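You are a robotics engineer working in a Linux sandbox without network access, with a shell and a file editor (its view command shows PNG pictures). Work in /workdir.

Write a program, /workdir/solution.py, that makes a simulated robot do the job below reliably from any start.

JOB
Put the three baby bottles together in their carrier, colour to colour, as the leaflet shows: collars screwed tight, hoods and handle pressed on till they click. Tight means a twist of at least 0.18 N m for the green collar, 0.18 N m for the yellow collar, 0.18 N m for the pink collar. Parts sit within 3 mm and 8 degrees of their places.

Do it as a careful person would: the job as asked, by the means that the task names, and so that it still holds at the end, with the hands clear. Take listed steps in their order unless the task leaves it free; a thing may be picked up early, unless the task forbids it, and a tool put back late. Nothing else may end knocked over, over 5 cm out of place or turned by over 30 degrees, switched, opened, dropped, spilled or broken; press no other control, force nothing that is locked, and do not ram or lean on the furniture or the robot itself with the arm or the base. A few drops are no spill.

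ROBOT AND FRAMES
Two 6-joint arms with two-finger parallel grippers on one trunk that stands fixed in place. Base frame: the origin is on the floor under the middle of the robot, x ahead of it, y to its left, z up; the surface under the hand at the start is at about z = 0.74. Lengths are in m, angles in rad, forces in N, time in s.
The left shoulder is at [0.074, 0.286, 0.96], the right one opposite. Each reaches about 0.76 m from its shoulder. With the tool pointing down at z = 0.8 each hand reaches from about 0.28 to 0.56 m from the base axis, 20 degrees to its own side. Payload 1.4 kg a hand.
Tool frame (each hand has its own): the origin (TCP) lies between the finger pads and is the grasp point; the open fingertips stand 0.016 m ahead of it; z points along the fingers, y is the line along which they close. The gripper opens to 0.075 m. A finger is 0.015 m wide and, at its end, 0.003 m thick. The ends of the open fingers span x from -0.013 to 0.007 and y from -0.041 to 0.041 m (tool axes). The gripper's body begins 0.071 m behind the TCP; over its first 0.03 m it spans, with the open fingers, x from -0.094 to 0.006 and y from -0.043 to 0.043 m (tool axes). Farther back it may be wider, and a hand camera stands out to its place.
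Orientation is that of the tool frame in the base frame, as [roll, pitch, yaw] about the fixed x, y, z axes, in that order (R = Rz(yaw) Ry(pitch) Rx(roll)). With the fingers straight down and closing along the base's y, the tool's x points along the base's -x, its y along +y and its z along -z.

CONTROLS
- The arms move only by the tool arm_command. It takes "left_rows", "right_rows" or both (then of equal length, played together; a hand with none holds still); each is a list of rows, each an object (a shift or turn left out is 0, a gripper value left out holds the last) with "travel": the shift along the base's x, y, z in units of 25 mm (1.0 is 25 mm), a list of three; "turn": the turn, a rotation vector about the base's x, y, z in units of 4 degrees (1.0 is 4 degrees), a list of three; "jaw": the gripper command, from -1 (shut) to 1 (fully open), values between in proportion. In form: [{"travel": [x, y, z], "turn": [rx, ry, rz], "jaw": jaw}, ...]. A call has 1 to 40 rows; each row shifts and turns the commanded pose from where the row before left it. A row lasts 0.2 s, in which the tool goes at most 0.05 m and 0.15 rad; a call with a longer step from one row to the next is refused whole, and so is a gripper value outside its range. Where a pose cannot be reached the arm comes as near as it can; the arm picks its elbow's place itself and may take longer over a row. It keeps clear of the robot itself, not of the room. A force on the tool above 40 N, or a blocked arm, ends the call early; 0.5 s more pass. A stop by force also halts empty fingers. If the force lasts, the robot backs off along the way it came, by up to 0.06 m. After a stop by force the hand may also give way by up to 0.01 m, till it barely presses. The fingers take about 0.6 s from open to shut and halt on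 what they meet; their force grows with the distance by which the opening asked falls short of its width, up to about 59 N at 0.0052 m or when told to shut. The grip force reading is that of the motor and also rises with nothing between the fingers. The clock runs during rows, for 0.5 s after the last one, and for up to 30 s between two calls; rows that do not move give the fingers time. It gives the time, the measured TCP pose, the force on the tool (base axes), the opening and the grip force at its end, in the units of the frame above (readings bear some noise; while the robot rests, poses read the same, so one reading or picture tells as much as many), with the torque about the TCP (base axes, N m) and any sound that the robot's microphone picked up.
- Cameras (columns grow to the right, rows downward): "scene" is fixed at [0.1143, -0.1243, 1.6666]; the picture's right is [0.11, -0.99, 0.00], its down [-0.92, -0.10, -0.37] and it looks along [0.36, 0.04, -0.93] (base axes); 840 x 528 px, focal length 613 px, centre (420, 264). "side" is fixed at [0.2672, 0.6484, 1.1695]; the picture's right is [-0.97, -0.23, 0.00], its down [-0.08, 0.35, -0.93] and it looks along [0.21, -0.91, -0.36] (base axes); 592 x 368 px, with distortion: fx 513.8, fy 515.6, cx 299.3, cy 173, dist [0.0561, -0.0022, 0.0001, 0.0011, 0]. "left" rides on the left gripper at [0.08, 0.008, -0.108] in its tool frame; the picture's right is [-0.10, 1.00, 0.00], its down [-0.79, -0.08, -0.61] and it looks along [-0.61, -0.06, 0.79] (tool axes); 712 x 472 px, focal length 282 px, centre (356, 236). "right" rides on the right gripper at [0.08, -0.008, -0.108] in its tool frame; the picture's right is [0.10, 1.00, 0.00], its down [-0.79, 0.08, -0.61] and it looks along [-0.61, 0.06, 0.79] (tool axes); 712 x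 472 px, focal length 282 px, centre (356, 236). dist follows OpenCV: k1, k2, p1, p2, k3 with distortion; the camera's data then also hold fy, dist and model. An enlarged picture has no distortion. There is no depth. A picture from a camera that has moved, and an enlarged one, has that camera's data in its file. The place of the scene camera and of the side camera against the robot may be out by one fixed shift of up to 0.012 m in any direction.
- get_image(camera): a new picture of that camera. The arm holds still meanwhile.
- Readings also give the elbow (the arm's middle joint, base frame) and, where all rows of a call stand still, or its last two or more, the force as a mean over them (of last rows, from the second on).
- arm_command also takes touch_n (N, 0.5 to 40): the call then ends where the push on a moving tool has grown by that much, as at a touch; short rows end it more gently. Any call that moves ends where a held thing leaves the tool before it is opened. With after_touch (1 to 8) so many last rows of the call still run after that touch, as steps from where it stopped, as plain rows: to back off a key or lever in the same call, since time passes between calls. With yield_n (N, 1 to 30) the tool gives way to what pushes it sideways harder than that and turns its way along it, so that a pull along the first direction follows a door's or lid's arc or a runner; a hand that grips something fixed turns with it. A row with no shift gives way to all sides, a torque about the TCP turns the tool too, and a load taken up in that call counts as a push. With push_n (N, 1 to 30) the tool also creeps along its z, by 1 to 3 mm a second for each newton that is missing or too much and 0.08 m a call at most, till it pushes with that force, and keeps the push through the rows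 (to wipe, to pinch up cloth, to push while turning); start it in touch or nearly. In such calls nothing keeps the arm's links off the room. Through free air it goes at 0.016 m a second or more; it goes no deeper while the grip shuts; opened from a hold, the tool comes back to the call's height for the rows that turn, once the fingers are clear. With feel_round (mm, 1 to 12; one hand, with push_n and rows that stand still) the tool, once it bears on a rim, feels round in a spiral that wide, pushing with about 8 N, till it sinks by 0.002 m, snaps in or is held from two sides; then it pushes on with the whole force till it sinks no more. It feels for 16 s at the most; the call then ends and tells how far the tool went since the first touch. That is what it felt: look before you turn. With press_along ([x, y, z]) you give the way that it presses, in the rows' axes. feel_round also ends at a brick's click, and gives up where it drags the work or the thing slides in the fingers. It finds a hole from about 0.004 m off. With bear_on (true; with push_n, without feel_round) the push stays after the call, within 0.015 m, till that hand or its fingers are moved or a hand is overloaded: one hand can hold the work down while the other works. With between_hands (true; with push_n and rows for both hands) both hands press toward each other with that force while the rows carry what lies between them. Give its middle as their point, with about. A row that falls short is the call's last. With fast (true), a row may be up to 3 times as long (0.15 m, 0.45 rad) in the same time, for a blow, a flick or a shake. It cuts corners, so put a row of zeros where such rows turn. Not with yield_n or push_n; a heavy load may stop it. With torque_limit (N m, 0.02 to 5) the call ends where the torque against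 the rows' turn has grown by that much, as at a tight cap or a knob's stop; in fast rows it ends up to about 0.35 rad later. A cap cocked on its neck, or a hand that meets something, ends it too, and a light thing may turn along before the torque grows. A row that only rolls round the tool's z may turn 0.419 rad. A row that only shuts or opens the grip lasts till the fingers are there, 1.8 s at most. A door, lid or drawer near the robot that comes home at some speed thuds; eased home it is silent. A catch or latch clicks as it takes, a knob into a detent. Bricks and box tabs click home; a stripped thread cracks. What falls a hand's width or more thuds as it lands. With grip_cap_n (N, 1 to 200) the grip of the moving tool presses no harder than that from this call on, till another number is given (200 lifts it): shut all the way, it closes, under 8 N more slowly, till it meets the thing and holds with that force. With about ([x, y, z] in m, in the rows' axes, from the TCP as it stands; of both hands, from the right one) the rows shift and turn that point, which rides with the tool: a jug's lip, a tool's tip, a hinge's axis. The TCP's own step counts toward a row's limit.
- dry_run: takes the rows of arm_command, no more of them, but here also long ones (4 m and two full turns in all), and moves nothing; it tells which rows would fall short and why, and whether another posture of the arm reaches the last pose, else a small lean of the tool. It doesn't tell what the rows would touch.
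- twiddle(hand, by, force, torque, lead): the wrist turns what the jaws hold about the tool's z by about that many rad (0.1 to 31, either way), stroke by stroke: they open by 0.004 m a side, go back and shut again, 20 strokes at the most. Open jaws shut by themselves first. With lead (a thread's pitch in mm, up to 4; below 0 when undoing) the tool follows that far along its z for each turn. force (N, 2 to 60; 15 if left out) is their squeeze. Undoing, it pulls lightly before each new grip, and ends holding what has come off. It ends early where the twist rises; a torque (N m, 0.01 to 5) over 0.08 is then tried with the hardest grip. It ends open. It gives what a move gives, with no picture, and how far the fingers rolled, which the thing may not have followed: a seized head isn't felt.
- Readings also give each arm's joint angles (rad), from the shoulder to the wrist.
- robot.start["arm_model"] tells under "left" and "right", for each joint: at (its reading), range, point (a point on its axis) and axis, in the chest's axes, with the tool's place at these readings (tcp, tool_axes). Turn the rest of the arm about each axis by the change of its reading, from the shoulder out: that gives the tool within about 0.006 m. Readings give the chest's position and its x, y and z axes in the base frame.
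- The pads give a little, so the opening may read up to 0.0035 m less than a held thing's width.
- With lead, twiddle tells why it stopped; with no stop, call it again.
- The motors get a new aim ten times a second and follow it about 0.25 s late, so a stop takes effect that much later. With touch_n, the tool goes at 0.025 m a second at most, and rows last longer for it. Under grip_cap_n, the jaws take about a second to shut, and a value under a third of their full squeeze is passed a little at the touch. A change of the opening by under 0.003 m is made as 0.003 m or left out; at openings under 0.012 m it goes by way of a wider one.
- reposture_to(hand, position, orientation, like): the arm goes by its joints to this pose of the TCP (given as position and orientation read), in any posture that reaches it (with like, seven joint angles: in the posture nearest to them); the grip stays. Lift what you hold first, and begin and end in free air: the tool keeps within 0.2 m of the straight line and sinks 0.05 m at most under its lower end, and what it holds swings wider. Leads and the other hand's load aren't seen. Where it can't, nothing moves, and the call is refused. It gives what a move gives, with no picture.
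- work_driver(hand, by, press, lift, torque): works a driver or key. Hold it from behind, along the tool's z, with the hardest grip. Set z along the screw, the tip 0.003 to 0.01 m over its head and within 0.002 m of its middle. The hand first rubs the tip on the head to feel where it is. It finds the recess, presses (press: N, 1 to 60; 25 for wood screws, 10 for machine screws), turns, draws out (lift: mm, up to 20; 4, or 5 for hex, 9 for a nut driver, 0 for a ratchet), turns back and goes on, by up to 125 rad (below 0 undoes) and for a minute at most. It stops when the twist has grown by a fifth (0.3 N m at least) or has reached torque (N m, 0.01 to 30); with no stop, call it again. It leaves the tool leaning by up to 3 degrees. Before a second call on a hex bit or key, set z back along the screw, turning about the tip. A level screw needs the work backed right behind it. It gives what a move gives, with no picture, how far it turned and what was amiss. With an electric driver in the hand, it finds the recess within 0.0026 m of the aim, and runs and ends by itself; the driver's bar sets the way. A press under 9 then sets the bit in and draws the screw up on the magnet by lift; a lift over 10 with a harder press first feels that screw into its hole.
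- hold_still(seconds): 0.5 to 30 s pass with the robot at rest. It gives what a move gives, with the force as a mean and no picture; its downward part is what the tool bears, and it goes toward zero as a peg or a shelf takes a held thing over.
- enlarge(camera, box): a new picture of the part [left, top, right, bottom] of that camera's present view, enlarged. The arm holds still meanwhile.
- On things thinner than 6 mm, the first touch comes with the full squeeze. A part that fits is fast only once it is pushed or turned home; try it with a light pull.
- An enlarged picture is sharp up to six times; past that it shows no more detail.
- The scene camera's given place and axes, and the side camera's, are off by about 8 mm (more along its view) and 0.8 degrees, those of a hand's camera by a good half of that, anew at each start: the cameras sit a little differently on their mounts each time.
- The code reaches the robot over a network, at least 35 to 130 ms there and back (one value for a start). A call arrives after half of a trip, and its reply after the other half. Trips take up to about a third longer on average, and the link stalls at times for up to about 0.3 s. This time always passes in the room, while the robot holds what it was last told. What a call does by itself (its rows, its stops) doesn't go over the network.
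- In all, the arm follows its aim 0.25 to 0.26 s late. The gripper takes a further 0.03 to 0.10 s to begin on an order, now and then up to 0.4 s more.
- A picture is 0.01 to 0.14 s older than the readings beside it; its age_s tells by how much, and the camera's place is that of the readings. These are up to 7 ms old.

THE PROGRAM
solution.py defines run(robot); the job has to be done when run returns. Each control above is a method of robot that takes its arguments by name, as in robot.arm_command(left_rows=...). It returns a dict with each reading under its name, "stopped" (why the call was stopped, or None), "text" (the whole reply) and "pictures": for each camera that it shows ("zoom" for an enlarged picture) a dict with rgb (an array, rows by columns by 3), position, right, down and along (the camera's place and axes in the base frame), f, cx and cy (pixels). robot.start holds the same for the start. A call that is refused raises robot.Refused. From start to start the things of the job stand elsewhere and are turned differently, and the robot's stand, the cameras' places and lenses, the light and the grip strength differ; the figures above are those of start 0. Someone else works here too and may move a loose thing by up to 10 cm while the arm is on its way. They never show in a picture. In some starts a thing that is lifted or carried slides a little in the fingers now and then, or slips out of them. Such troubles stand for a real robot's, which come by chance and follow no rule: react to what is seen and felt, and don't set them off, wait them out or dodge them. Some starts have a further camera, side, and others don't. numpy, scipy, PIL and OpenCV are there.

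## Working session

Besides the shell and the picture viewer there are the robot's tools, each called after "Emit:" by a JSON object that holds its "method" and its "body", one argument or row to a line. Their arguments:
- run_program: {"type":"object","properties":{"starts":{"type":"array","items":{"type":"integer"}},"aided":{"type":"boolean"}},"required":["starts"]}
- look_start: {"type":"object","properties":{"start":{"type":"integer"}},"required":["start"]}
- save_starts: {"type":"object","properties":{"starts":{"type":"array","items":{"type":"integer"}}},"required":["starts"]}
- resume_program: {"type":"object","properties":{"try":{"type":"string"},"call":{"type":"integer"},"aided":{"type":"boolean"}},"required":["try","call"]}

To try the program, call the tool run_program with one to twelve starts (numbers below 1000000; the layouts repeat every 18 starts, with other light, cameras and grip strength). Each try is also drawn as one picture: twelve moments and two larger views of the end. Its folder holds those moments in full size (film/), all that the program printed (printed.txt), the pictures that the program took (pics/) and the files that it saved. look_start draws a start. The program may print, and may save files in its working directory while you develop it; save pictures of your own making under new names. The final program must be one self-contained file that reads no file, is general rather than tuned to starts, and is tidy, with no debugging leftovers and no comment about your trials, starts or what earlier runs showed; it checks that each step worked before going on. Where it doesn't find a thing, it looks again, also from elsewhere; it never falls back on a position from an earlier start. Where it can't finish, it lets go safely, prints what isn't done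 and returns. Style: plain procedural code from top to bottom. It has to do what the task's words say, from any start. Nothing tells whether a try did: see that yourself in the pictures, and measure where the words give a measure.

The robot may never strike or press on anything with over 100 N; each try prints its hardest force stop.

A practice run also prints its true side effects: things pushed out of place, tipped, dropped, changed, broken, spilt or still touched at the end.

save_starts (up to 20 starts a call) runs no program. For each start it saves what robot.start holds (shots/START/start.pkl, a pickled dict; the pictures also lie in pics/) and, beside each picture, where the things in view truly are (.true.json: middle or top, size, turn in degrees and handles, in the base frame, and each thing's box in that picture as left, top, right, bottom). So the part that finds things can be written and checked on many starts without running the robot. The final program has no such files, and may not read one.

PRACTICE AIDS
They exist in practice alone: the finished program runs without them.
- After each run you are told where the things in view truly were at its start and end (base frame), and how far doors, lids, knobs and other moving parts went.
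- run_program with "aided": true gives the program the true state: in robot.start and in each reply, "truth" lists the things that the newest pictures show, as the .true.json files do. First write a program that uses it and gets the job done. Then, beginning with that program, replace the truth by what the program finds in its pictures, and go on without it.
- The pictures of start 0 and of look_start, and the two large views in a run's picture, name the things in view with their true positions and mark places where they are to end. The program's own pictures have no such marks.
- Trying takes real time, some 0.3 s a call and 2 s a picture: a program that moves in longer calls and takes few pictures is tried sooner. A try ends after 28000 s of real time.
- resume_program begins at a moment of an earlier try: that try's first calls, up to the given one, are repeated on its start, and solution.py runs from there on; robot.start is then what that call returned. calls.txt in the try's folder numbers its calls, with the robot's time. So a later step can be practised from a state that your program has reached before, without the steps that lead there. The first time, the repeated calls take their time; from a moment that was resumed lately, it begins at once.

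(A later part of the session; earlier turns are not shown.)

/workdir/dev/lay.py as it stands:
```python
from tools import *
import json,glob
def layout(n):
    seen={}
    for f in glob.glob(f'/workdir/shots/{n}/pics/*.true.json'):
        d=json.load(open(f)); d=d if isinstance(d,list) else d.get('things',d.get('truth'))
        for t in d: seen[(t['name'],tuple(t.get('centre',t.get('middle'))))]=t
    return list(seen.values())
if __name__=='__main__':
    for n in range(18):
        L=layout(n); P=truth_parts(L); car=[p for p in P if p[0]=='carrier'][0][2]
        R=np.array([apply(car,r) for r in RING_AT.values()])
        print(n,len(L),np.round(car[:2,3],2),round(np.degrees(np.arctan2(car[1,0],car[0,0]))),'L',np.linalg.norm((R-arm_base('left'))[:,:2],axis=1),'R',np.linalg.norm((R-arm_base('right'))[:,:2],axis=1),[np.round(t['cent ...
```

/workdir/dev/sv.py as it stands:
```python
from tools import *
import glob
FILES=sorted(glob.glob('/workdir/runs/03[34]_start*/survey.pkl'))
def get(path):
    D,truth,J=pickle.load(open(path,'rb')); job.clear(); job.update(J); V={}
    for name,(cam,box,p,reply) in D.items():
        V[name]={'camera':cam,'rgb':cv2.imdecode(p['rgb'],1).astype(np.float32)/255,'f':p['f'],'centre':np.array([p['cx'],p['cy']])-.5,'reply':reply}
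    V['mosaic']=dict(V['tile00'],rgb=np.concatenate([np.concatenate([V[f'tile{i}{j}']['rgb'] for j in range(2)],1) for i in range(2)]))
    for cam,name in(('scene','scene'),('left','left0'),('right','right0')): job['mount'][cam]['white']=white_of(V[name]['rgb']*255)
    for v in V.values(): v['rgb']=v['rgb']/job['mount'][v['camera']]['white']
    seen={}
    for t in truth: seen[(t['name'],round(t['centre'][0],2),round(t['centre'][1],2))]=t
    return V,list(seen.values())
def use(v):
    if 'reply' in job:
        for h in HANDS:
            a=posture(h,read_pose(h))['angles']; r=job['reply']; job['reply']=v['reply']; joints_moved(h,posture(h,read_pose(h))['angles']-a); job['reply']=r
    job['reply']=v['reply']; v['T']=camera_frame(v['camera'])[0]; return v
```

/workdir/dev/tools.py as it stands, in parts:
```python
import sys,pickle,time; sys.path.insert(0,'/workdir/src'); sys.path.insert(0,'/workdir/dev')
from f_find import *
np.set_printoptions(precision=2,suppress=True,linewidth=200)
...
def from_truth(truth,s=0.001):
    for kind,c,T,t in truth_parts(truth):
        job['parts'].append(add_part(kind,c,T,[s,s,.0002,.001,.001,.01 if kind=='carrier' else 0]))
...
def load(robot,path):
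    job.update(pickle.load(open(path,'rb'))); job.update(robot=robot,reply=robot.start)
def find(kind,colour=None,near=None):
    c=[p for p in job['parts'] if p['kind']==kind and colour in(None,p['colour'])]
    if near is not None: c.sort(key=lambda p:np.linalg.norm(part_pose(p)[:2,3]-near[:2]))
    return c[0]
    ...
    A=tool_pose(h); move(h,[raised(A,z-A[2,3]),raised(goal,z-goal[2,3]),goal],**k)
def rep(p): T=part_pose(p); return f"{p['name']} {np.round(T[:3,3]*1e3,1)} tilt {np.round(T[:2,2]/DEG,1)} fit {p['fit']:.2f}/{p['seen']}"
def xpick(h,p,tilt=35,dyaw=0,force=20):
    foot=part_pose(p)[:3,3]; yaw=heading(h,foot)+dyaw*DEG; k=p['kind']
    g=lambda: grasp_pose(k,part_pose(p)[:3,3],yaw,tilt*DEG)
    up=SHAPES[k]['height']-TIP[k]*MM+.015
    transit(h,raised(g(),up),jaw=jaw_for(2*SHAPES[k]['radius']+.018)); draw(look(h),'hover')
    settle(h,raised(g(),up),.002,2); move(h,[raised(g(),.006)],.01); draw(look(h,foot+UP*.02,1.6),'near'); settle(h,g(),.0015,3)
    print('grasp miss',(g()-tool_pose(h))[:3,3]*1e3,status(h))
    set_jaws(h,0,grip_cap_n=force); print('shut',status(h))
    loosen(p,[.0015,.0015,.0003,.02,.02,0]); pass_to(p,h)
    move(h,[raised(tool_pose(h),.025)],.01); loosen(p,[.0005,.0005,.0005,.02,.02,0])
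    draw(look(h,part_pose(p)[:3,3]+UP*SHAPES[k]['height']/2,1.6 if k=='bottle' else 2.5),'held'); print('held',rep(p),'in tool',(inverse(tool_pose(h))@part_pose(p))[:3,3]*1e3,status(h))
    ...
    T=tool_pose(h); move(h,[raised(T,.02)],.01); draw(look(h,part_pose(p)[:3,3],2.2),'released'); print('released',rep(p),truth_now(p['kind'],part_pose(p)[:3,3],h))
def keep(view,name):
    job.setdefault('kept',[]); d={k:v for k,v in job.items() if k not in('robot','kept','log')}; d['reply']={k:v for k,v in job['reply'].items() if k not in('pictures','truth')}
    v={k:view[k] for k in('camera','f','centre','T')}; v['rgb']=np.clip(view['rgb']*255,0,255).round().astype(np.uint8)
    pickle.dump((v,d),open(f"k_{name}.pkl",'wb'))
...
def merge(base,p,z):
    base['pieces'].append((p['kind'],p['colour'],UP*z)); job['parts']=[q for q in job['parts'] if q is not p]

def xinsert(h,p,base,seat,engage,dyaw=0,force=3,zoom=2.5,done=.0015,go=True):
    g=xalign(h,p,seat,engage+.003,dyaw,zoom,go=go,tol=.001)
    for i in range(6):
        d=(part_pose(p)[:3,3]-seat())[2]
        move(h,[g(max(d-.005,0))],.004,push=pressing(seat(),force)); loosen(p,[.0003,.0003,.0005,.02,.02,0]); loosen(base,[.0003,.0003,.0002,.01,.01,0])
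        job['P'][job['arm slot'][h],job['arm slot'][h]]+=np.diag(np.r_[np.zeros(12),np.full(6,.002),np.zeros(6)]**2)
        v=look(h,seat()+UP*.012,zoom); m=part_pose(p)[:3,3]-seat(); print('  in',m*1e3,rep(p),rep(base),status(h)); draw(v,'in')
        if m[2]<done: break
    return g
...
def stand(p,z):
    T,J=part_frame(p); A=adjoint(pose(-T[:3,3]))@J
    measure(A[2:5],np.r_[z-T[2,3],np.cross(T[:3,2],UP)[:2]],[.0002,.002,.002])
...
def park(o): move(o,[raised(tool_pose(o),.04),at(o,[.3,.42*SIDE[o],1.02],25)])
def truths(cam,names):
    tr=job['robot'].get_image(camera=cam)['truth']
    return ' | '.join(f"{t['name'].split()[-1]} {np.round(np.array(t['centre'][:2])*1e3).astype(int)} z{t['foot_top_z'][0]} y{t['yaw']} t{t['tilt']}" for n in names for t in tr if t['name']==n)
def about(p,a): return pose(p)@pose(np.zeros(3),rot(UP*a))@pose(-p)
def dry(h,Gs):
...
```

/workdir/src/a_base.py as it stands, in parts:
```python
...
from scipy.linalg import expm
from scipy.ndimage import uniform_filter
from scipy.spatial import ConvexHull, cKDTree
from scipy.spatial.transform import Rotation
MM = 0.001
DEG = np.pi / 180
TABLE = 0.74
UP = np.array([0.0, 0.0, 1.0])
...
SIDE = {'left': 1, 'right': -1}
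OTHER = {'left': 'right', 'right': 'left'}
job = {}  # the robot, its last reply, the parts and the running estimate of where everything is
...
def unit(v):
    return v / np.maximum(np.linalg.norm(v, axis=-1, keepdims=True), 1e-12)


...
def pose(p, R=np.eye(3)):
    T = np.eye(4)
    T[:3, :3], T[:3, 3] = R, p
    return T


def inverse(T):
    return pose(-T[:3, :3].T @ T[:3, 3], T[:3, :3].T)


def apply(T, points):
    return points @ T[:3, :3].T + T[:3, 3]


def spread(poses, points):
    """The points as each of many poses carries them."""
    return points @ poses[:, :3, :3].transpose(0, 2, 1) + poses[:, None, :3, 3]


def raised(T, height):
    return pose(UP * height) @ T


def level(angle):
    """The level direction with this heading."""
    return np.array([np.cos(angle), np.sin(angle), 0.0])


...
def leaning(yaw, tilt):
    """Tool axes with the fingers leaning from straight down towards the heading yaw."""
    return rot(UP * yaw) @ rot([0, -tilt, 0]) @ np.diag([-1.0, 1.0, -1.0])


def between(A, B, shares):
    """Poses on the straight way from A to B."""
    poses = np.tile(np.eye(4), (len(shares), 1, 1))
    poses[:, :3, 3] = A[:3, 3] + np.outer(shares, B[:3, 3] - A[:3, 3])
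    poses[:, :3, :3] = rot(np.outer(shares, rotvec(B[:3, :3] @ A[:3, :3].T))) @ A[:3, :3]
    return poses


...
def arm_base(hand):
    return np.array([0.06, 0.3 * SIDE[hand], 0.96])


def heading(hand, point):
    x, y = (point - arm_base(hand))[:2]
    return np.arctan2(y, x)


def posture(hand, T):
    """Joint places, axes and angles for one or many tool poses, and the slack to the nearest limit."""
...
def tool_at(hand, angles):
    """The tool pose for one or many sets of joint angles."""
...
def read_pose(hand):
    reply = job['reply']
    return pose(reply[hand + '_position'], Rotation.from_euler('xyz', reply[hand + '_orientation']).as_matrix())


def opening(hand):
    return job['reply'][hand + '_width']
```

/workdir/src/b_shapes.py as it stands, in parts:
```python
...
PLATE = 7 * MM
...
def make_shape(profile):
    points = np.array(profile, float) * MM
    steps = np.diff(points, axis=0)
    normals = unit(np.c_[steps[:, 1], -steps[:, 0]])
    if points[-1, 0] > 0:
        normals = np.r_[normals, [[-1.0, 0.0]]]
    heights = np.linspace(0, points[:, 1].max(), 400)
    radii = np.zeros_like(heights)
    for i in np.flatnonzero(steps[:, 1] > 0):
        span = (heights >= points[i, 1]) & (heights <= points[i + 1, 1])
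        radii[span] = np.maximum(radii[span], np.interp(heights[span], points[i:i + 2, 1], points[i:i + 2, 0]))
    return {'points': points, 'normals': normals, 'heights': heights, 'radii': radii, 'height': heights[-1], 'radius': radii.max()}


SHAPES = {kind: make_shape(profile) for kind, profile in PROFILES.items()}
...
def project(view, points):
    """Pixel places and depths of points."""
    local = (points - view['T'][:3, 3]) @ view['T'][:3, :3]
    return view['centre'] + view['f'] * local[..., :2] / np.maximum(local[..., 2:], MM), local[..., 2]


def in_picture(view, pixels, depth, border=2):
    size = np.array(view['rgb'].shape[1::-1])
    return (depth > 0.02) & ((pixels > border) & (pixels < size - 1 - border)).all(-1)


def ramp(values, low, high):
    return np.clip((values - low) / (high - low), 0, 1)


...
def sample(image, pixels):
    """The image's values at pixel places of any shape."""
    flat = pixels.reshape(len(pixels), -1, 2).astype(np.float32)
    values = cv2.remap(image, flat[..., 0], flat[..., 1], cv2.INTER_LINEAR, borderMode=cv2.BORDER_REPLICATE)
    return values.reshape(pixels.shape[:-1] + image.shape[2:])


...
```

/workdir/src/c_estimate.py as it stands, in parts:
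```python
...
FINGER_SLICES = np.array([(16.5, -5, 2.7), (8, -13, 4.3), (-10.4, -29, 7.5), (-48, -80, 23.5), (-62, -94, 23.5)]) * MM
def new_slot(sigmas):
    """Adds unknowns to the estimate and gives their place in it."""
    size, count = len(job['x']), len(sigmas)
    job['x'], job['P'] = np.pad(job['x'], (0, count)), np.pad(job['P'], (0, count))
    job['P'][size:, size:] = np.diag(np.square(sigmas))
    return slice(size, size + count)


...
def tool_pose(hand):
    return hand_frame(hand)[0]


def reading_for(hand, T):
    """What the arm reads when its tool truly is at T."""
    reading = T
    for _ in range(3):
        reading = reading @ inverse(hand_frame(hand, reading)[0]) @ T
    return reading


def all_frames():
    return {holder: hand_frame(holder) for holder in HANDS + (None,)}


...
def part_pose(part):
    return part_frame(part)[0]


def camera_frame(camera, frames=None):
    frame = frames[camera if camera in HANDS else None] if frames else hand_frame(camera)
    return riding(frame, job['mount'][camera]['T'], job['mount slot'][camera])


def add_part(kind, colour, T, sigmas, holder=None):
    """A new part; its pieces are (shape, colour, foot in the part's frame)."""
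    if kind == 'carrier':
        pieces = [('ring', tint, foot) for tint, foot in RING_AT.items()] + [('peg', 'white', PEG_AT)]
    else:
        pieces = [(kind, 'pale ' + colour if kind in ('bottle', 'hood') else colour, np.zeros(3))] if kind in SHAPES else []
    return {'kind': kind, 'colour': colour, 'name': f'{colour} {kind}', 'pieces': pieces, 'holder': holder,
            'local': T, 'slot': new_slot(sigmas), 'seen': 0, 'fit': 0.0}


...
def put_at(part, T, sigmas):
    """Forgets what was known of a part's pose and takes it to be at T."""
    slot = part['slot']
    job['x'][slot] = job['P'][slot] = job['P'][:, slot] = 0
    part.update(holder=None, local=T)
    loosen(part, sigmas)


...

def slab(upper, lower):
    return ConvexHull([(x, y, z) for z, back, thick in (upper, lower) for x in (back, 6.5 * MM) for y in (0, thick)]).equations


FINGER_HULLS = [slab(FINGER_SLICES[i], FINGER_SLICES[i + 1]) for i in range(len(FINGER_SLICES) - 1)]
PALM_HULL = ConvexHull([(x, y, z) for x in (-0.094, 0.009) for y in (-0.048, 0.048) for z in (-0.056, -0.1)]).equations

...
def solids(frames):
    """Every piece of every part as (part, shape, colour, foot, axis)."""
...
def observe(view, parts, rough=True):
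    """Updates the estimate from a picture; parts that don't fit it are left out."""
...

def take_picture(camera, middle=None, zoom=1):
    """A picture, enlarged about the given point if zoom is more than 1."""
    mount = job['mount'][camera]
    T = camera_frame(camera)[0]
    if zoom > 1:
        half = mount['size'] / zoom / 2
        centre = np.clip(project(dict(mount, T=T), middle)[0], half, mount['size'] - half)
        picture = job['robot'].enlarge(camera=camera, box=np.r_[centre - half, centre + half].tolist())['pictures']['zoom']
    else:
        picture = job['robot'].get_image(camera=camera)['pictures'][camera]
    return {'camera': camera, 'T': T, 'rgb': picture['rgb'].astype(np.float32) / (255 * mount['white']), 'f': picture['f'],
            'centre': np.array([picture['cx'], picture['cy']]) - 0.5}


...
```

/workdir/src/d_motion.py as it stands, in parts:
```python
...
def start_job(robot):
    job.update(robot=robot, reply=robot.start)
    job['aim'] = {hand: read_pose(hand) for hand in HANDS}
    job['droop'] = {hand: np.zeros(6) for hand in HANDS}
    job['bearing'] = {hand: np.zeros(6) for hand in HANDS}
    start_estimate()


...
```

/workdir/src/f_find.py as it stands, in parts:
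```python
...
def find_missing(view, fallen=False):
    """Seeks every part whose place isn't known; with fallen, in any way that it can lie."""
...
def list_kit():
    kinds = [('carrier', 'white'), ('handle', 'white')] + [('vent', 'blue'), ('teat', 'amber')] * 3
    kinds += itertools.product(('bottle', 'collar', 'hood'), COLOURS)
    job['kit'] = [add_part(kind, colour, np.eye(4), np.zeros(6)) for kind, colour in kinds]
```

```bash
cd /workdir; cat > src/e_room.py <<'E'
from d_motion import *
# ---------------------------------------------------------------- room for the hands

AMPLE = 0.05                                     # no gap needs to be wider
PLATE_HALF = np.array([0.115, 0.0525, PLATE])
TRUNK_FRONT, WORK_HALF_WIDTH = 0.1, 0.6
CELL = 0.01
CELLS = np.moveaxis(np.mgrid[0.1:0.95:CELL, -0.6:0.6:CELL, TABLE:TABLE + 0.3:CELL], 0, -1) + CELL / 2


def block(xs, ys, zs):
    return np.array(list(itertools.product(xs, ys, zs))) * MM


def skin(corners, spacing):
    """Points spread over the skin of a convex body."""
    points = []
    for a, b, c in corners[ConvexHull(corners).simplices]:
        count = int(2 * max(np.linalg.norm([a - b, b - c, c - a], axis=1)) / spacing) + 1
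        points += [a + (b - a) * i / count + (c - a) * j / count for i in range(count + 1) for j in range(count + 1 - i)]
    points = np.r_[corners, points]
    return points[np.union1d(np.unique(np.floor(points / spacing), axis=0, return_index=True)[1], np.arange(len(corners)))]


FINGER = np.concatenate([skin(slab_corners(i), spacing * MM) for i, spacing in enumerate((6, 9, 14, 18))])
BODY = np.concatenate([skin(block((-94, 7), (-46, 46), (-66, -101)), 20 * MM),      # palm
                       skin(block((-76, -12), (-32, 32), (-101, -140)), 30 * MM),   # motor
                       skin(block((-96, 8), (-48, 48), (-140, -215)), 34 * MM),     # wrist
                       skin(block((-12, 72), (-12, 12), (-116, -132)), 20 * MM),    # camera's stalk
                       skin(block((70, 106), (-23, 23), (-101, -137)), 16 * MM)])   # camera


def hand_points(width):
    finger = FINGER + [0, width / 2, 0]
    return np.r_[BODY, finger, finger * [1, -1, 1]]


def part_points(part):
    """Points over a part's skin, in its own frame."""
    circle = np.array([level(angle) for angle in np.arange(0, 360, 30) * DEG])
    points = []
    for name, _, foot in part['pieces']:
        shape = SHAPES[name]
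        for i in np.linspace(0, len(shape['radii']) - 1, int(shape['height'] / 0.008) + 2).astype(int):
            points.append(foot + shape['radii'][i] * circle + shape['heights'][i] * UP)
    if part['kind'] == 'carrier':
        points.append(block((-1, 1), (-1, 1), (0, 1)) / MM * PLATE_HALF)
    return np.concatenate(points)


def body_of(hand, width=None):
    """Points over a hand and what it holds, in the tool's frame."""
    loads = [apply(inverse(tool_pose(hand)) @ part_pose(part), part_points(part)) for part in job['parts'] if part['holder'] == hand]
    return np.concatenate([hand_points(opening(hand) if width is None else width)] + loads)


def forearm_points(hand, poses):
    joints = posture(hand, poses)['points']
    spine = np.r_[np.linspace(joints[:, 2], joints[:, 3], 7), joints[None, :, 4]].transpose(1, 0, 2)
    return (spine[:, :, None] + 0.05 * np.r_[np.eye(3), -np.eye(3)]).reshape(len(poses), -1, 3)


def room_for(hand, leave_out=(), alone=False):
    """What stands in a hand's way just now; alone, as if the other arm had gone."""
    standing = [part for part in job['parts'] if part['holder'] is None and part not in leave_out]
    T = tool_pose(OTHER[hand])
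    arm = np.r_[apply(T, body_of(OTHER[hand])), forearm_points(OTHER[hand], T[None])[0]]
    return {'hand': hand, 'pieces': [piece for piece in solids(all_frames()) if piece[0] in standing],
            'plates': [inverse(part_pose(part)) for part in standing if part['kind'] == 'carrier'], 'arm': None if alone else cKDTree(arm)}


def gap_to_parts(room, points):
    """How far each point is from the parts."""
    flat = points.reshape(-1, 3)
    gap = np.full(len(flat), AMPLE)
    low = np.flatnonzero(flat[:, 2] < TABLE + 0.24)
    x, y, z = flat[low].T.copy()
    for _, shape, _, foot, axis in room['pieces']:
        middle = foot + axis * shape['height'] / 2
        size = abs(axis) * shape['height'] / 2 + shape['radius'] * np.sqrt(1.001 - axis ** 2) + AMPLE
        near = low[(abs(x - middle[0]) < size[0]) & (abs(y - middle[1]) < size[1]) & (z < middle[2] + size[2])]
        height = (flat[near] - foot) @ axis
        aside = np.linalg.norm(flat[near] - foot - np.outer(height, axis), axis=1) - np.interp(height, shape['heights'], shape['bulk'])
        gap[near] = np.minimum(gap[near], np.maximum(aside, abs(height - shape['height'] / 2) - shape['height'] / 2))
    for plate in room['plates']:
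        near = low[z < TABLE + AMPLE]
        gap[near] = np.minimum(gap[near], (abs(apply(plate, flat[near])) - PLATE_HALF).max(1))
    return gap.reshape(points.shape[:-1])


def survey_poses(room, poses, body):
    """For each tool pose: its gap to the parts and the other arm, and how much of it is where something unknown may stand."""
    points = spread(poses, body)
    gap = gap_to_parts(room, points).min(1)
    gap = np.min([gap, points[..., 0].min(1) - TRUNK_FRONT, WORK_HALF_WIDTH - abs(points[..., 1]).max(1),
                  points[:, :len(BODY), 2].min(1) - TABLE], axis=0)
    if room['arm']:
        own = np.concatenate([points[:, ::3], forearm_points(room['hand'], poses)], 1)
        gap = np.minimum(gap, room['arm'].query(own, distance_upper_bound=AMPLE + 0.025)[0].min(1) - 0.025)
    cells = np.clip(((points - CELLS[0, 0, 0]) / CELL + 0.5).astype(int), 0, np.array(CELLS.shape[:3]) - 1)
    return gap, job['unknown'][cells[..., 0], cells[..., 1], cells[..., 2]].mean(1)


def bare_table(view):
    """Which pixels show the bare table round the parts, or a part."""
    shrink = min(1, 800 / view['rgb'].shape[1])
    shade = np.log(cv2.GaussianBlur(cv2.resize(view['rgb'], None, fx=shrink, fy=shrink, interpolation=cv2.INTER_AREA), (0, 0), 1.3) + 0.1)
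    slope = np.hypot(cv2.Sobel(shade, -1, 1, 0), cv2.Sobel(shade, -1, 0, 1)).max(2) / 8
    count, patches = cv2.connectedComponents((slope < 0.012).astype(np.uint8), connectivity=4)
    shapes, votes = np.zeros(patches.shape, np.uint8), np.zeros(count)
    for part in job['parts']:
        points = apply(part_pose(part), part_points(part))
        pixels, depth = project(view, points)
        if part['fit'] > 0.5 and depth.min() > 0.02:
            cv2.fillConvexPoly(shapes, cv2.convexHull((pixels * shrink).astype(np.int32)), 1)
            foot, beside = points.mean(0) * [1, 1, 0] + TABLE * UP, points[points[:, 2] < TABLE + 3 * MM] * [1, 1, 0] + TABLE * UP
            pixels, depth = project(view, beside + 0.012 * unit(beside - foot))
            columns, rows = (pixels[in_picture(view, pixels, depth, 4)] * shrink).astype(int).T
            votes += np.bincount(patches[rows, columns], minlength=count) * (np.arange(count) > 0)
    bare = ((votes >= 4)[patches] | (shapes > 0)).astype(np.uint8)
    bare = cv2.morphologyEx(bare, cv2.MORPH_CLOSE, np.ones((9, 9), np.uint8))
    return cv2.resize(bare.astype(np.float32), view['rgb'].shape[1::-1])


def clear_space(view):
    """Notes as free all the space through which a picture shows the table."""
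    pixels, depth = project(view, CELLS.reshape(len(CELLS), -1, 3))
    job['free'] |= (in_picture(view, pixels, depth) & (sample(bare_table(view), pixels) > 0.5)).reshape(job['free'].shape)
    job['unknown'] = uniform_filter(1.0 - job['free'], 3) * ramp(CELLS[..., 2] - TABLE, 0.28, 0.08)
E
python3 - <<'E'
s=open('/workdir/src/c_estimate.py').read()
old=s[s.index("def slab(upper"):s.index("PALM_HULL =")]
s=s.replace(old,'''def slab_corners(i):
    return np.array([(x, y, z) for z, back, thick in FINGER_SLICES[i:i + 2] for x in (back, 6.5 * MM) for y in (0, thick)])


FINGER_HULLS = [ConvexHull(slab_corners(i)).equations for i in range(len(FINGER_SLICES) - 1)]
''')
s=s.replace("""    return {'kind': kind, 'colour': colour, 'name': f'{colour} {kind}', 'pieces': pieces, 'holder': holder,
            'local': T, 'slot': new_slot(sigmas), 'seen': 0, 'fit': 0.0}""","""    return {'slot': new_slot(sigmas), 'kind': kind, 'colour': colour, 'name': f'{colour} {kind}', 'pieces': pieces,
            'holder': holder, 'local': T, 'seen': 0, 'fit': 0.0}""")
old=s[s.index("def take_picture"):]
s=s.replace(old,'''def take_picture(camera, box=None):
    """A picture, or an enlarged part of it."""
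    if box is None:
        picture = job['robot'].get_image(camera=camera)['pictures'][camera]
    else:
        picture = job['robot'].enlarge(camera=camera, box=np.ravel(box).tolist())['pictures']['zoom']
    return {'camera': camera, 'T': camera_frame(camera)[0], 'f': picture['f'], 'centre': np.array([picture['cx'], picture['cy']]) - 0.5,
            'rgb': (picture['rgb'] / (255 * job['mount'][camera]['white'])).astype(np.float32)}


def close_up(camera, middle, reach):
    """A picture that shows all within reach of a point, as large as it can."""
    mount = job['mount'][camera]
    pixel, depth = project(dict(mount, T=camera_frame(camera)[0]), middle)
    half = mount['size'] / 2 * np.clip(2 * mount['f'] * reach / max(depth, 0.02) / mount['size'][1], 1 / 6, 1)
    centre = np.clip(pixel, half, mount['size'] - half)
    return take_picture(camera, [centre - half, centre + half])


def sharp_picture(camera):
    """The camera's whole view, put together from four enlarged quarters."""
    width, height = job['mount'][camera]['size'] / 2
    tiles = [[take_picture(camera, [x, y, x + width, y + height]) for x in (0, width)] for y in (0, height)]
    return dict(tiles[0][0], rgb=np.vstack([np.hstack([tile['rgb'] for tile in row]) for row in tiles]))
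''')
open('/workdir/src/c_estimate.py','w').write(s)
s=open('/workdir/src/b_shapes.py').read()
s=s.replace("""    return {'points': points, 'normals': normals, 'heights': heights, 'radii': radii, 'height': heights[-1], 'radius': radii.max()}""",
"""    return {'points': points, 'normals': normals, 'heights': heights, 'radii': radii, 'height': heights[-1], 'radius': radii.max(),
            'bulk': np.maximum.accumulate(radii[::-1])[::-1]}""")
open('/workdir/src/b_shapes.py','w').write(s)
E
cat > dev/t_free.py <<'E'
from sv import *
import time
rows=[]
for f in [FILES[int(i)] for i in sys.argv[1:]]:
    V,truth=get(f); job['reply']=V['scene']['reply']; list_kit(); job['free']=np.zeros(CELLS.shape[:3],bool); ims=[]
    for name in ('mosaic','left0','right0','left1','right1'):
        v=use(V[name])
        if job['parts']: observe(v,job['parts'])
        find_missing(v); observe(v,job['parts']); t=time.time(); clear_space(v); t=time.time()-t
        if name in('mosaic','right1'):
            b=bare_table(v)[...,None]; im=v['rgb']*(b+(1-b)*np.array([1,.45,.45])); ims.append(cv2.resize(np.clip(im[:,:,::-1]*255,0,255).astype(np.uint8),(560,360),interpolation=cv2.INTER_AREA))
    u=job['free'][::-1,::-1]; ims.append(cv2.resize((np.stack([u[:,:,2],u[:,:,8],u[:,:,16]],-1)*255).astype(np.uint8),(508,360),interpolation=0)); rows.append(np.hstack(ims))
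print(t,len(FINGER),len(BODY)); cv2.imwrite('../view/a.png',np.vstack(rows))
E
cd dev; python3 t_free.py 0 4 13
```

```text
0.07820916175842285 121 214
```

View /workdir/view/a.png

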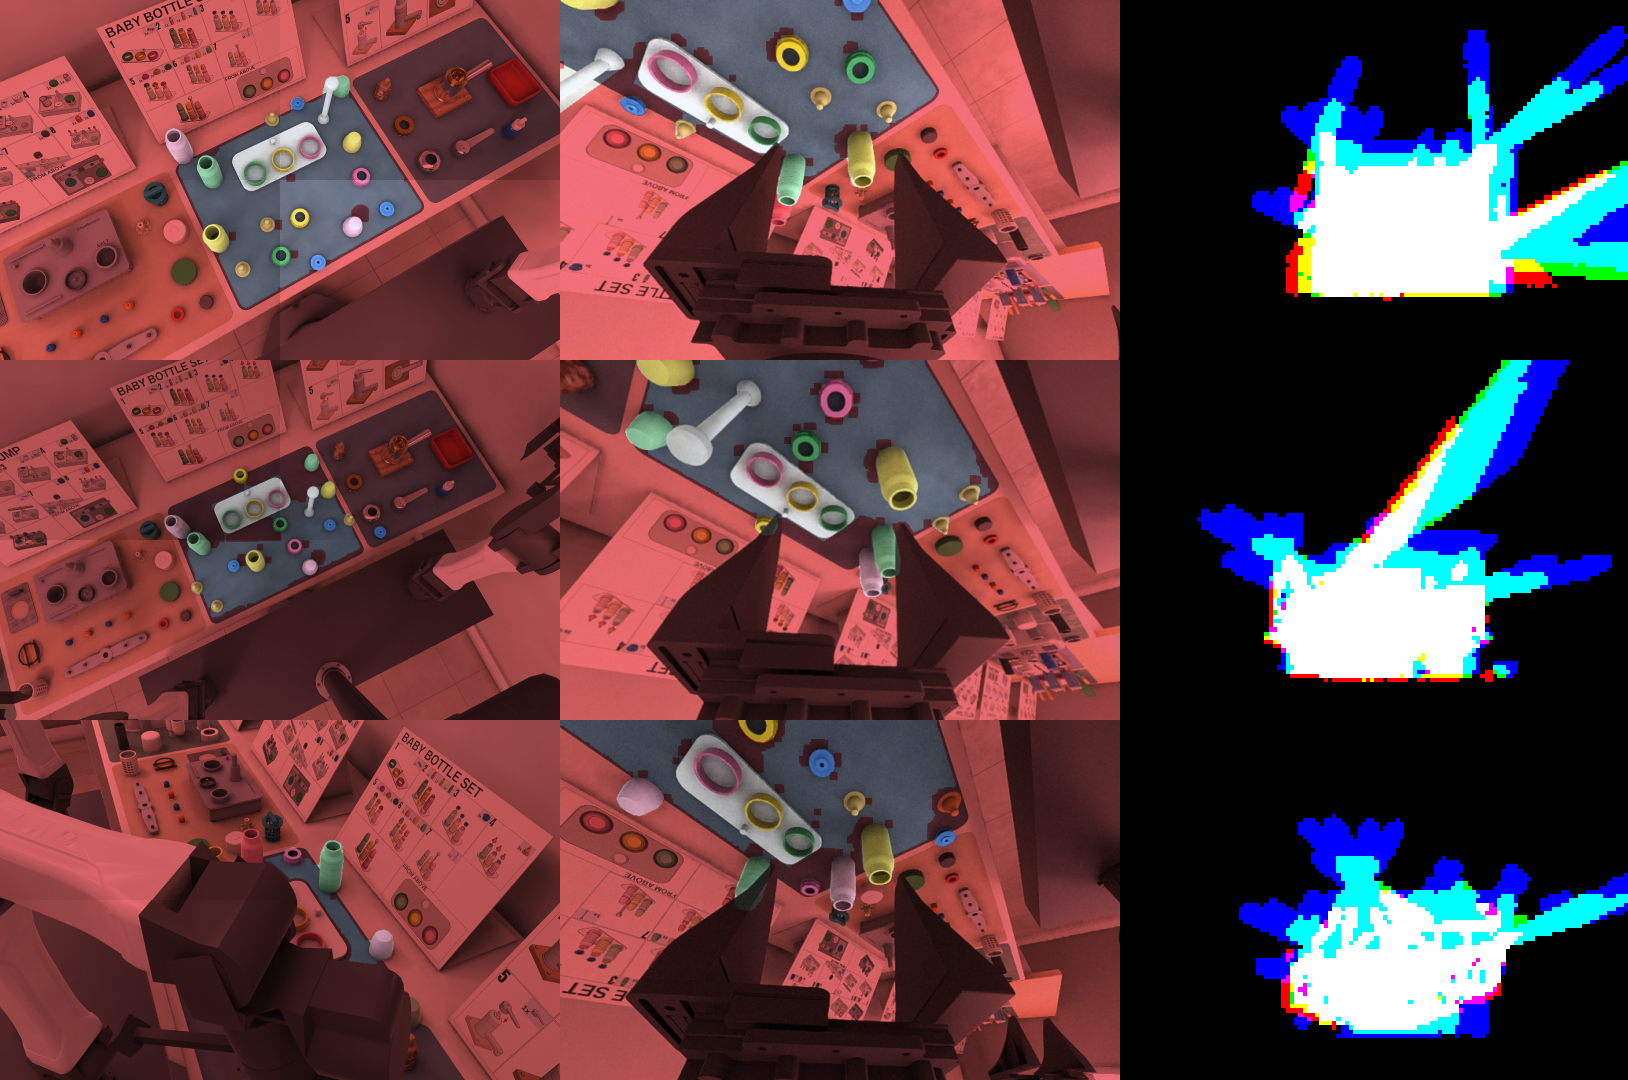

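```bash
cd /workdir; python3 - <<'E'
s=open('src/e_room.py').read()
s=s[:s.index("    cells = np.clip(((points - CELLS")]+'''    outside = (points[:, ::2, :2] @ job['patch'][:, :2].T + job['patch'][:, 2]).max(-1)
    return gap, (ramp(outside, 0.005, 0.04) * ramp(points[:, ::2, 2] - TABLE, 0.26, 0.03) ** 2).mean(1)


def mark_patch():
    """Notes the patch of table that the kit covers; beyond it other things stand."""
    points = np.concatenate([apply(part_pose(part), part_points(part))[::7, :2] for part in job['parts']]).astype(np.float32)
    job['patch'] = ConvexHull(cv2.approxPolyDP(cv2.convexHull(points * 1000), 5, True)[:, 0] * MM).equations
'''
s=s.replace(s[s.index("CELL = 0.01"):s.index("\n\ndef block")],'')
s=s.replace("how much of it is where something unknown may stand","how much of it is low down beyond the kit's patch")
open('src/e_room.py','w').write(s)
s=open('src/a_base.py').read()
s=s.replace("from scipy.ndimage import uniform_filter\n","")
open('src/a_base.py','w').write(s)
E
cat > src/g_plan.py <<'E'
from f_find import *
# ---------------------------------------------------------------- choosing routes

def swing(hand, A, B):
    """Poses from A to B with every joint turning evenly."""
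    a, b = posture(hand, np.array([A, B]))['angles']
    return tool_at(hand, np.linspace(a, b, int((abs(b - a) * [1, 1, 1, 0.6, 0.6, 0.4]).max() / 0.04) + 2))


def reach_slack(hand, poses):
    """How far true tool poses are from the arm's limits."""
    middle = poses[len(poses) // 2]
    return posture(hand, poses @ inverse(middle) @ reading_for(hand, middle))['slack']


def way_cost(room, poses, body, least):
    """The length of a way, with a surcharge where it is tight."""
    gap, exposed = survey_poses(room, poses, body)
    if gap.min() < least:
        return np.inf
    steps = np.linalg.norm(np.diff(spread(poses, np.array([[0, 0, 0], [0, 0, -0.2], [0.1, 0, -0.1]])), axis=0), axis=2).max(1)
    return steps @ (1 + 25 * ramp(gap, 0.045, 0) ** 2 + 30 * exposed)[1:]


def ways_up(room, T, body):
    """Straight ways from a pose into more open space, as (cost, poses)."""
    hand = room['hand']
    least = min(survey_poses(room, T[None], body)[0][0] - 0.003, 0.01)
    slack = min(reach_slack(hand, T[None])[0], 0.002)
    ways = [(0.0, T[None])]
    for rise, back in itertools.product((0, 0.03, 0.06, 0.1, 0.14, 0.18, 0.24), (0, 0.02, 0.07, 0.14)):
        top = pose(rise * UP - back * level(heading(hand, T[:3, 3]))) @ T
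        poses = between(T, top, np.linspace(0, 1, int(np.hypot(rise, back) / 0.016) + 2))
        if rise + back and reach_slack(hand, poses).min() > slack - 0.001:
            ways.append((way_cost(room, poses, body, least), poses))
    return [way for way in ways if np.isfinite(way[0])]


def route(hand, goal, body):
    """Poses that take a hand to the goal clear of everything, or None."""
    room, start = room_for(hand), tool_pose(hand)
    least = min(survey_poses(room, np.array([start, goal]), body)[0].min() - 0.003, 0.01)
    if survey_poses(room, goal[None], body)[0][0] < 0.001:
        return None
    perch = hand_at(hand, (heading(hand, start[:3, 3]) + heading(hand, goal[:3, 3])) / 2, 0.42, 1.15, 55 * DEG)
    choices = []
    for (up_cost, up), (down_cost, down) in itertools.product(ways_up(room, start, body), ways_up(room, goal, body)):
        for stops in ([up[-1], down[-1]], [up[-1], perch, down[-1]]):
            length = np.linalg.norm(np.diff(np.array(stops)[:, :3, 3], axis=0), axis=1).sum()
            tight = ramp(survey_poses(room, np.array(stops), body)[0].min(), 0.045, 0) if False else 0
            choices.append((up_cost + down_cost, length, up, stops, down))
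    best_cost, best = np.inf, None
    for number, (cost, length, up, stops, down) in enumerate(sorted(choices, key=lambda choice: choice[0] + choice[1])):
        if cost + length > best_cost - 0.1 or (number > 60 and best is not None):
            break
        across = np.concatenate([swing(hand, A, B) for A, B in zip(stops, stops[1:])])
        if survey_poses(room, across[::5], body)[0].min() > least:
            cost += way_cost(room, across, body, least)
            if cost < best_cost:
                best_cost, best = cost, np.r_[up[1:], across[1:-1], down[::-1]]
    job['route'] = (number, best_cost)  # DEV
    return best


def hand_at(hand, angle, distance, height, tilt):
    """A tool pose in line with the arm."""
    return pose(arm_base(hand) * [1, 1, 0] + distance * level(angle) + height * UP, leaning(angle, tilt))


def rest_pose(hand):
    return hand_at(hand, 42 * DEG * SIDE[hand], 0.25, 1.02, 10 * DEG)


# ---------------------------------------------------------------- choosing grips

TILTS = np.arange(15, 73, 3) * DEG
TURNS = np.arange(-70, 71, 10) * DEG
# height of the fingertips above the part's foot, squeeze in N, and the opening that is read when it is held
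GRIPS = {kind: {'tip': tip * MM, 'force': force, 'width': width * MM, 'top': SHAPES[shape]['height'] + base * MM,
                'open': min(2 * SHAPES[shape]['radius'] + 0.018, 0.075)}
         for kind, shape, base, tip, force, width in (('bottle', 'bottle', 0, 62, 25, 46), ('vent', 'vent', 0, 6, 12, 33),
                                                      ('teat', 'teat', 0, 5, 5, 20), ('collar', 'collar', 0, 2.5, 25, 43.7),
                                                      ('hood', 'hood', 0, 3, 15, 42), ('handle', 'handle', 0, 160, 35, 28.5),
                                                      ('capped bottle', 'collar', 132, 104, 200, 43.7))}
FINGERTIP = np.array([6.5, 0, 16.5]) * MM   # the lowest corner of a leaning finger


def grasp_pose(foot, grip, yaw, tilt):
    """The tool pose that takes an upright part with its foot here."""
    R = leaning(yaw, tilt)
    depth = max(-2.5, 6 - 11.5 * np.cos(tilt)) * MM
    return pose(foot + grip['tip'] * UP + depth * level(yaw) - R @ FINGERTIP, R)


def pose_costs(room, poses, width, lift):
    """How awkward each tool pose is; it must be clear of everything and within reach, also when raised by lift."""
    slack, high = (reach_slack(room['hand'], raised(poses, height)) for height in (0, lift))
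    slack = np.minimum(slack, reach_slack(room['hand'], raised(poses, min(lift, 0.05))))
    costs, fit = np.full(len(poses), np.inf), slack > 0.002
    if fit.any():
        gap, exposed = survey_poses(room, poses[fit], hand_points(width))
        costs[fit] = np.where(gap > 0.003, 0.012 / abs(gap) + 0.008 / slack[fit] + 20 * exposed + 3 * (high[fit] < 0.004), np.inf)
    return costs


def grasp_costs(hand, foot, grip, leave_out, lift):
    """The cost of gripping at a place for each tilt (rows) and each turn from the arm's heading (columns)."""
    poses = np.array([grasp_pose(foot, grip, heading(hand, foot) + turn, tilt) for tilt in TILTS for turn in TURNS])
    costs = pose_costs(room_for(hand, leave_out, alone=True), poses, grip['open'], lift).reshape(len(TILTS), len(TURNS))
    return costs + 2 * (TILTS[:, None] - 30 * DEG) ** 2 + 0.5 * TURNS ** 2


def taking_costs(part, grip):
    foot = part_pose(part)[:3, 3]
    return {hand: grasp_costs(hand, foot, grip, [part], grip['top'] - grip['tip'] + 0.025) for hand in HANDS}


def seat_point(seat):
    return seat['at'] if seat['base'] is None else apply(part_pose(seat['base']), seat['at'])


def placing_costs(seat, grip):
    leave_out = [seat['base']] if seat['base'] and seat['base']['kind'] != 'carrier' else []
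    return {hand: grasp_costs(hand, seat_point(seat), grip, leave_out, seat['lift']) for hand in HANDS}


def best_carry(taking, placing):
    """The cheapest hand and tilt for both ends of a carry, with the turn for each."""
    options = [{'cost': taking[hand][i].min() + placing[hand][i].min(), 'hand': hand, 'tilt': tilt,
                'turn': TURNS[taking[hand][i].argmin()], 'seat turn': TURNS[placing[hand][i].argmin()]}
               for hand in HANDS for i, tilt in enumerate(TILTS)]
    return min(options, key=lambda option: option['cost'])


def make_seat(kind, base, colour=None):
    """Where a part of this kind belongs: the place of its foot on the base, how much higher it first meets the base,
    how much higher it must be to pass over the base, and how much higher it should be able to go."""
    at, meets, clears, lift = {'bottle': (RING_AT.get(colour), 20, 20, 60), 'handle': (PEG_AT, 18, 18, 180),
                               'vent': (101 * MM * UP, 11, 11, 50), 'teat': (114 * MM * UP, 4, 4, 45),
                               'collar': (108 * MM * UP, 9.1, 42, 70), 'hood': (112 * MM * UP, 7.5, 38, 70)}[kind]
    return {'base': base, 'at': at, 'meets': meets * MM, 'clears': clears * MM, 'lift': lift * MM}
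E
cat > dev/sim.py <<'E'
from lay import *
from g_plan import *
HANDLES={0:(.58,-.24),1:(.67,-.37),2:(.59,-.15),3:(.68,-.18),4:(.37,-.17),5:(.47,-.08),6:(.37,-.35),7:(.36,-.2),9:(.52,-.31),10:(.41,-.22),12:(.28,-.16),13:(.62,-.27),14:(.527,-.202),15:(.32,-.36),16:(.43,-.31)}
class Fake:
    def __init__(s,n): s.start=pickle.load(open(f'/workdir/shots/{n}/start.pkl','rb'))
    def get_image(s,camera): return s.start
def setpose(h,T,w=None):
    job['reply']=dict(job['reply']); job['reply'][h+'_position']=T[:3,3]; job['reply'][h+'_orientation']=Rotation.from_matrix(T[:3,:3]).as_euler('xyz')
    if w is not None: job['reply'][h+'_width']=w
def all_truth(n):
    import glob
    L=layout(n)
    for m in range(500,520):
        if m%18==n: L+=layout(m)
    for f in glob.glob('/workdir/runs/03[34]_start*/survey.pkl'):
        if int(f.split('start')[1].split('/')[0])%18==n: L+=pickle.load(open(f,'rb'))[1]
    out=[]
    for t in L:
        if not any(t['name']==u['name'] and np.hypot(*np.subtract(t['centre'],u['centre'])[:2])<.01 for u in out): out.append(t)
    return out
def setup(n):
    job.clear(); start_job(Fake(n)); from_truth([t for t in all_truth(n) if 'handle' not in t['name']])
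    if n in HANDLES: job['parts'].append(add_part('handle','white',pose([*HANDLES[n],TABLE]),np.zeros(6)))
    mark_patch()
    for h in HANDS: setpose(h,rest_pose(h))
if __name__=='__main__':
  for n in (map(int,sys.argv[1:]) if sys.argv[1:] else range(18)):
    setup(n); car=find('carrier'); out=f"L{n} {len(job['parts'])}:"; t0=time.time()
    for kind in ('bottle','vent','teat','collar','hood','handle'):
        out+=' '+kind[:2]; g=GRIPS[kind]
        todo=[p for p in job['parts'] if p['kind']==kind]; cols=list(COLOURS) if kind!='handle' else ['white']
        while todo:
            seats={c:make_seat(kind,car if kind in('bottle','handle') else find('bottle',c),c) for c in cols}
            tk=[taking_costs(p,g) for p in todo]; pl={c:placing_costs(seats[c],g) for c in cols}
            opts=[(best_carry(tk[i],pl[c]),p,c,i) for i,p in enumerate(todo) for c in cols if p['colour'] in(c,'blue','amber')]
            o,p,c,i=min(opts,key=lambda o:o[0]['cost']); s=seats[c]
            if np.isfinite(o['cost']): out+=f" {o['hand'][0]}{o['tilt']/DEG:.0f}/{o['cost']:.1f}"
            else: out+=' RELAY(%s|%s)'%(''.join(h[0] for h in HANDS if np.isfinite(tk[i][h]).any()),''.join(h[0] for h in HANDS if np.isfinite(pl[c][h]).any()))
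            todo.remove(p); cols.remove(c)
            if kind in('bottle','handle'): put_at(p,pose(seat_point(s)),np.zeros(6))
            else: merge(s['base'],p,s['at'][2])
    print(out,'%.0fs'%(time.time()-t0))
E
sed -i 's/^from f_find import \*/from g_plan import */' dev/tools.py; python3 - <<'E'
s=open('/workdir/dev/tools.py').read()
s=s.replace(s[s.index("TIP={"):s.index("def rep(p)")],'')
s=s[:s.index("def xpick")]+s[s.index("def keep("):s.index("def xinsert")]+s[s.index("def truths"):s.index("def about")]
open('/workdir/dev/tools.py','w').write(s)
E
cd dev; python3 sim.py
```

```text
L0 17: bo r39/1.0 l36/1.1 r63/3.6 ve l45/2.6 r15/3.3 RELAY(|lr) te r30/1.1 r42/2.5 RELAY(|lr) co r21/1.3 r24/1.6 r33/1.9 ho r27/1.5 r21/2.6 r33/3.4 ha r48/1.5 4s
L1 17: bo r42/1.2 l42/1.3 l54/3.3 ve r18/2.9 l39/3.1 r42/3.6 te r33/1.0 r30/1.4 l39/1.7 co r39/1.4 r36/1.9 r30/1.9 ho r36/1.3 r36/2.4 r33/3.6 ha r54/1.9 4s
L2 17: bo l42/1.3 r45/2.1 l54/3.2 ve l36/1.5 l36/2.7 RELAY(|lr) te l33/1.2 l42/1.7 l45/3.0 co r33/1.5 l42/1.7 r39/2.4 ho r36/1.9 r30/5.2 r48/9.3 ha r60/2.4 4s
L3 17: bo l33/1.0 r45/1.7 l57/2.9 ve l36/1.3 r42/1.5 l42/4.6 te l36/1.1 l39/1.6 l45/3.2 co l36/1.2 r42/1.5 r45/4.7 ho r39/1.8 r48/3.8 RELAY(|lr) ha r63/5.8 3s
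L4 17: bo r30/0.7 l39/1.1 l30/2.1 ve r30/0.9 r42/2.5 l45/3.3 te l33/1.4 r42/1.7 r42/2.3 co l42/1.4 r18/1.4 r36/3.0 ho r24/1.9 l36/2.6 r33/2.7 ha r45/1.3 4s
L5 17: bo l30/0.7 l39/1.4 l30/2.0 ve r39/1.0 l30/1.3 l42/2.7 te r36/0.9 l36/1.1 l21/1.5 co l33/1.2 l39/2.3 r42/2.9 ho l27/1.2 l45/5.1 r33/5.4 ha l39/1.1 4s
L6 17: bo r39/1.7 r42/1.9 r60/2.9 ve r30/1.5 r30/3.2 r36/7.3 te r36/1.5 r39/3.4 l45/3.4 co r36/1.2 r33/1.7 r39/2.0 ho r30/1.4 r39/2.0 r42/2.6 ha r57/2.4 3s
L7 17: bo r33/0.7 l42/1.7 l36/2.1 ve l36/1.1 l45/2.2 l39/3.0 te r33/1.0 l24/1.0 r42/2.4 co r30/1.1 r30/1.9 l42/2.0 ho r21/1.7 r39/2.3 r36/2.8 ha r42/1.1 4s
L8 16: bo r39/0.8 r51/1.9 r36/2.7 ve l30/1.1 l36/1.5 l42/2.8 te r27/1.3 l33/1.8 l39/2.2 co r36/1.1 l33/1.1 l39/1.2 ho r36/1.2 r42/2.8 RELAY(|lr) ha 5s
L9 17: bo l39/1.1 r45/1.8 r51/2.9 ve r36/1.3 l42/2.8 RELAY(|lr) te r33/1.1 l36/1.4 l48/3.5 co r36/1.1 l39/1.2 r39/3.0 ho r33/1.4 r39/3.2 r39/3.5 ha r57/2.1 4s
L10 17: bo l30/1.2 r42/2.0 r57/3.0 ve l36/1.2 r30/1.8 l42/3.2 te r39/1.6 l45/2.6 l42/3.1 co l36/1.3 r36/1.1 r36/1.8 ho l45/3.2 r45/3.5 r45/4.2 ha l63/2.6 4s
L11 16: bo l39/1.3 l39/1.3 l24/2.6 ve r33/1.0 l39/1.4 r36/3.1 te r33/1.2 l33/1.2 l30/1.3 co l42/1.4 l30/1.9 l39/2.8 ho l36/1.7 r39/2.7 l45/3.3 ha 4s
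L12 17: bo l24/1.0 l39/1.0 l27/2.0 ve r33/1.0 l30/1.0 l18/2.7 te l30/1.2 r39/1.6 l18/4.5 co l30/1.0 l27/1.5 l36/2.5 ho r39/2.0 l42/2.2 r45/3.2 ha l45/1.4 4s
L13 17: bo r45/1.3 r54/2.0 l42/1.8 ve l36/1.4 l42/1.6 r42/1.7 te r45/2.3 r48/3.6 l33/5.2 co l36/1.2 r42/1.5 l39/1.6 ho l39/1.4 r42/1.5 l42/3.1 ha r57/1.8 4s
L14 17: bo r33/0.8 l33/1.3 l27/1.9 ve l33/1.1 r24/1.1 r39/3.4 te r24/1.1 r33/1.4 r42/3.4 co l36/1.2 l24/1.3 l27/3.5 ho l30/1.2 l36/2.0 r36/2.6 ha r51/1.7 5s
L15 17: bo r36/0.8 l39/1.3 r57/2.6 ve r30/1.1 l39/1.9 r36/2.5 te r30/1.3 r27/1.5 r42/2.9 co r24/1.5 r39/1.7 r42/3.3 ho r39/1.3 r27/1.6 r45/3.3 ha r48/1.8 4s
L16 17: bo r36/0.7 r39/1.1 l42/1.1 ve l30/0.9 r42/2.3 r15/3.6 te l33/0.9 r39/2.1 l39/2.2 co r27/1.4 r36/1.9 l39/2.6 ho r39/1.4 l33/1.5 r42/2.4 ha r45/1.4 4s
L17 16: bo r51/1.6 l48/1.9 r48/2.7 ve l39/1.3 r42/1.8 l45/3.9 te r42/1.3 l39/1.4 l45/1.8 co l39/1.3 r30/1.3 r36/1.4 ho r39/1.7 r42/2.7 r42/2.6 ha 3s
```

```bash
cd /workdir/dev; cat > t_far.py <<'E'
from sim import *
for n in range(18):
    setup(n); car=find('carrier'); loose=[p for p in job['parts'] if p['kind'] not in('carrier','bottle')]
    def cost(p,lo):
        g=GRIPS[p['kind']]; f=part_pose(p)[:3,3]
        return min(grasp_costs(h,f,g,lo,g['top']-g['tip']+.025).min() for h in HANDS)
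    now=[cost(p,[p]) for p in loose]; free=[cost(p,job['parts']) for p in loose]
    for c in COLOURS:
        b=find('bottle',c); put_at(b,pose(apply(part_pose(car),RING_AT[c])),np.zeros(6)); b['pieces'].append(('hood','x',UP*.112))
    for p,a,f in zip(loose,now,free):
        b=cost(p,loose); x=part_pose(p)[:3,3]
        if b>3.2: print(n,p['name'],x[:2],'r %.3f'%min(np.linalg.norm((x-arm_base(h))[:2]) for h in HANDS),'free %.1f now %.1f later %.1f'%(f,a,b))
E
python3 t_far.py
```

```text
2 blue vent [0.72 0.01] r 0.720 free inf now inf later inf
3 green hood [ 0.74 -0.08] r 0.712 free inf now inf later inf
6 blue vent [ 0.31 -0.36] r 0.258 free 3.2 now 6.2 later 3.2
8 pink hood [ 0.62 -0.04] r 0.622 free 0.8 now 1.4 later inf
9 blue vent [0.69 0.01] r 0.694 free inf now inf later inf
12 amber teat [0.31 0.32] r 0.247 free 3.3 now 5.2 later 3.3
```

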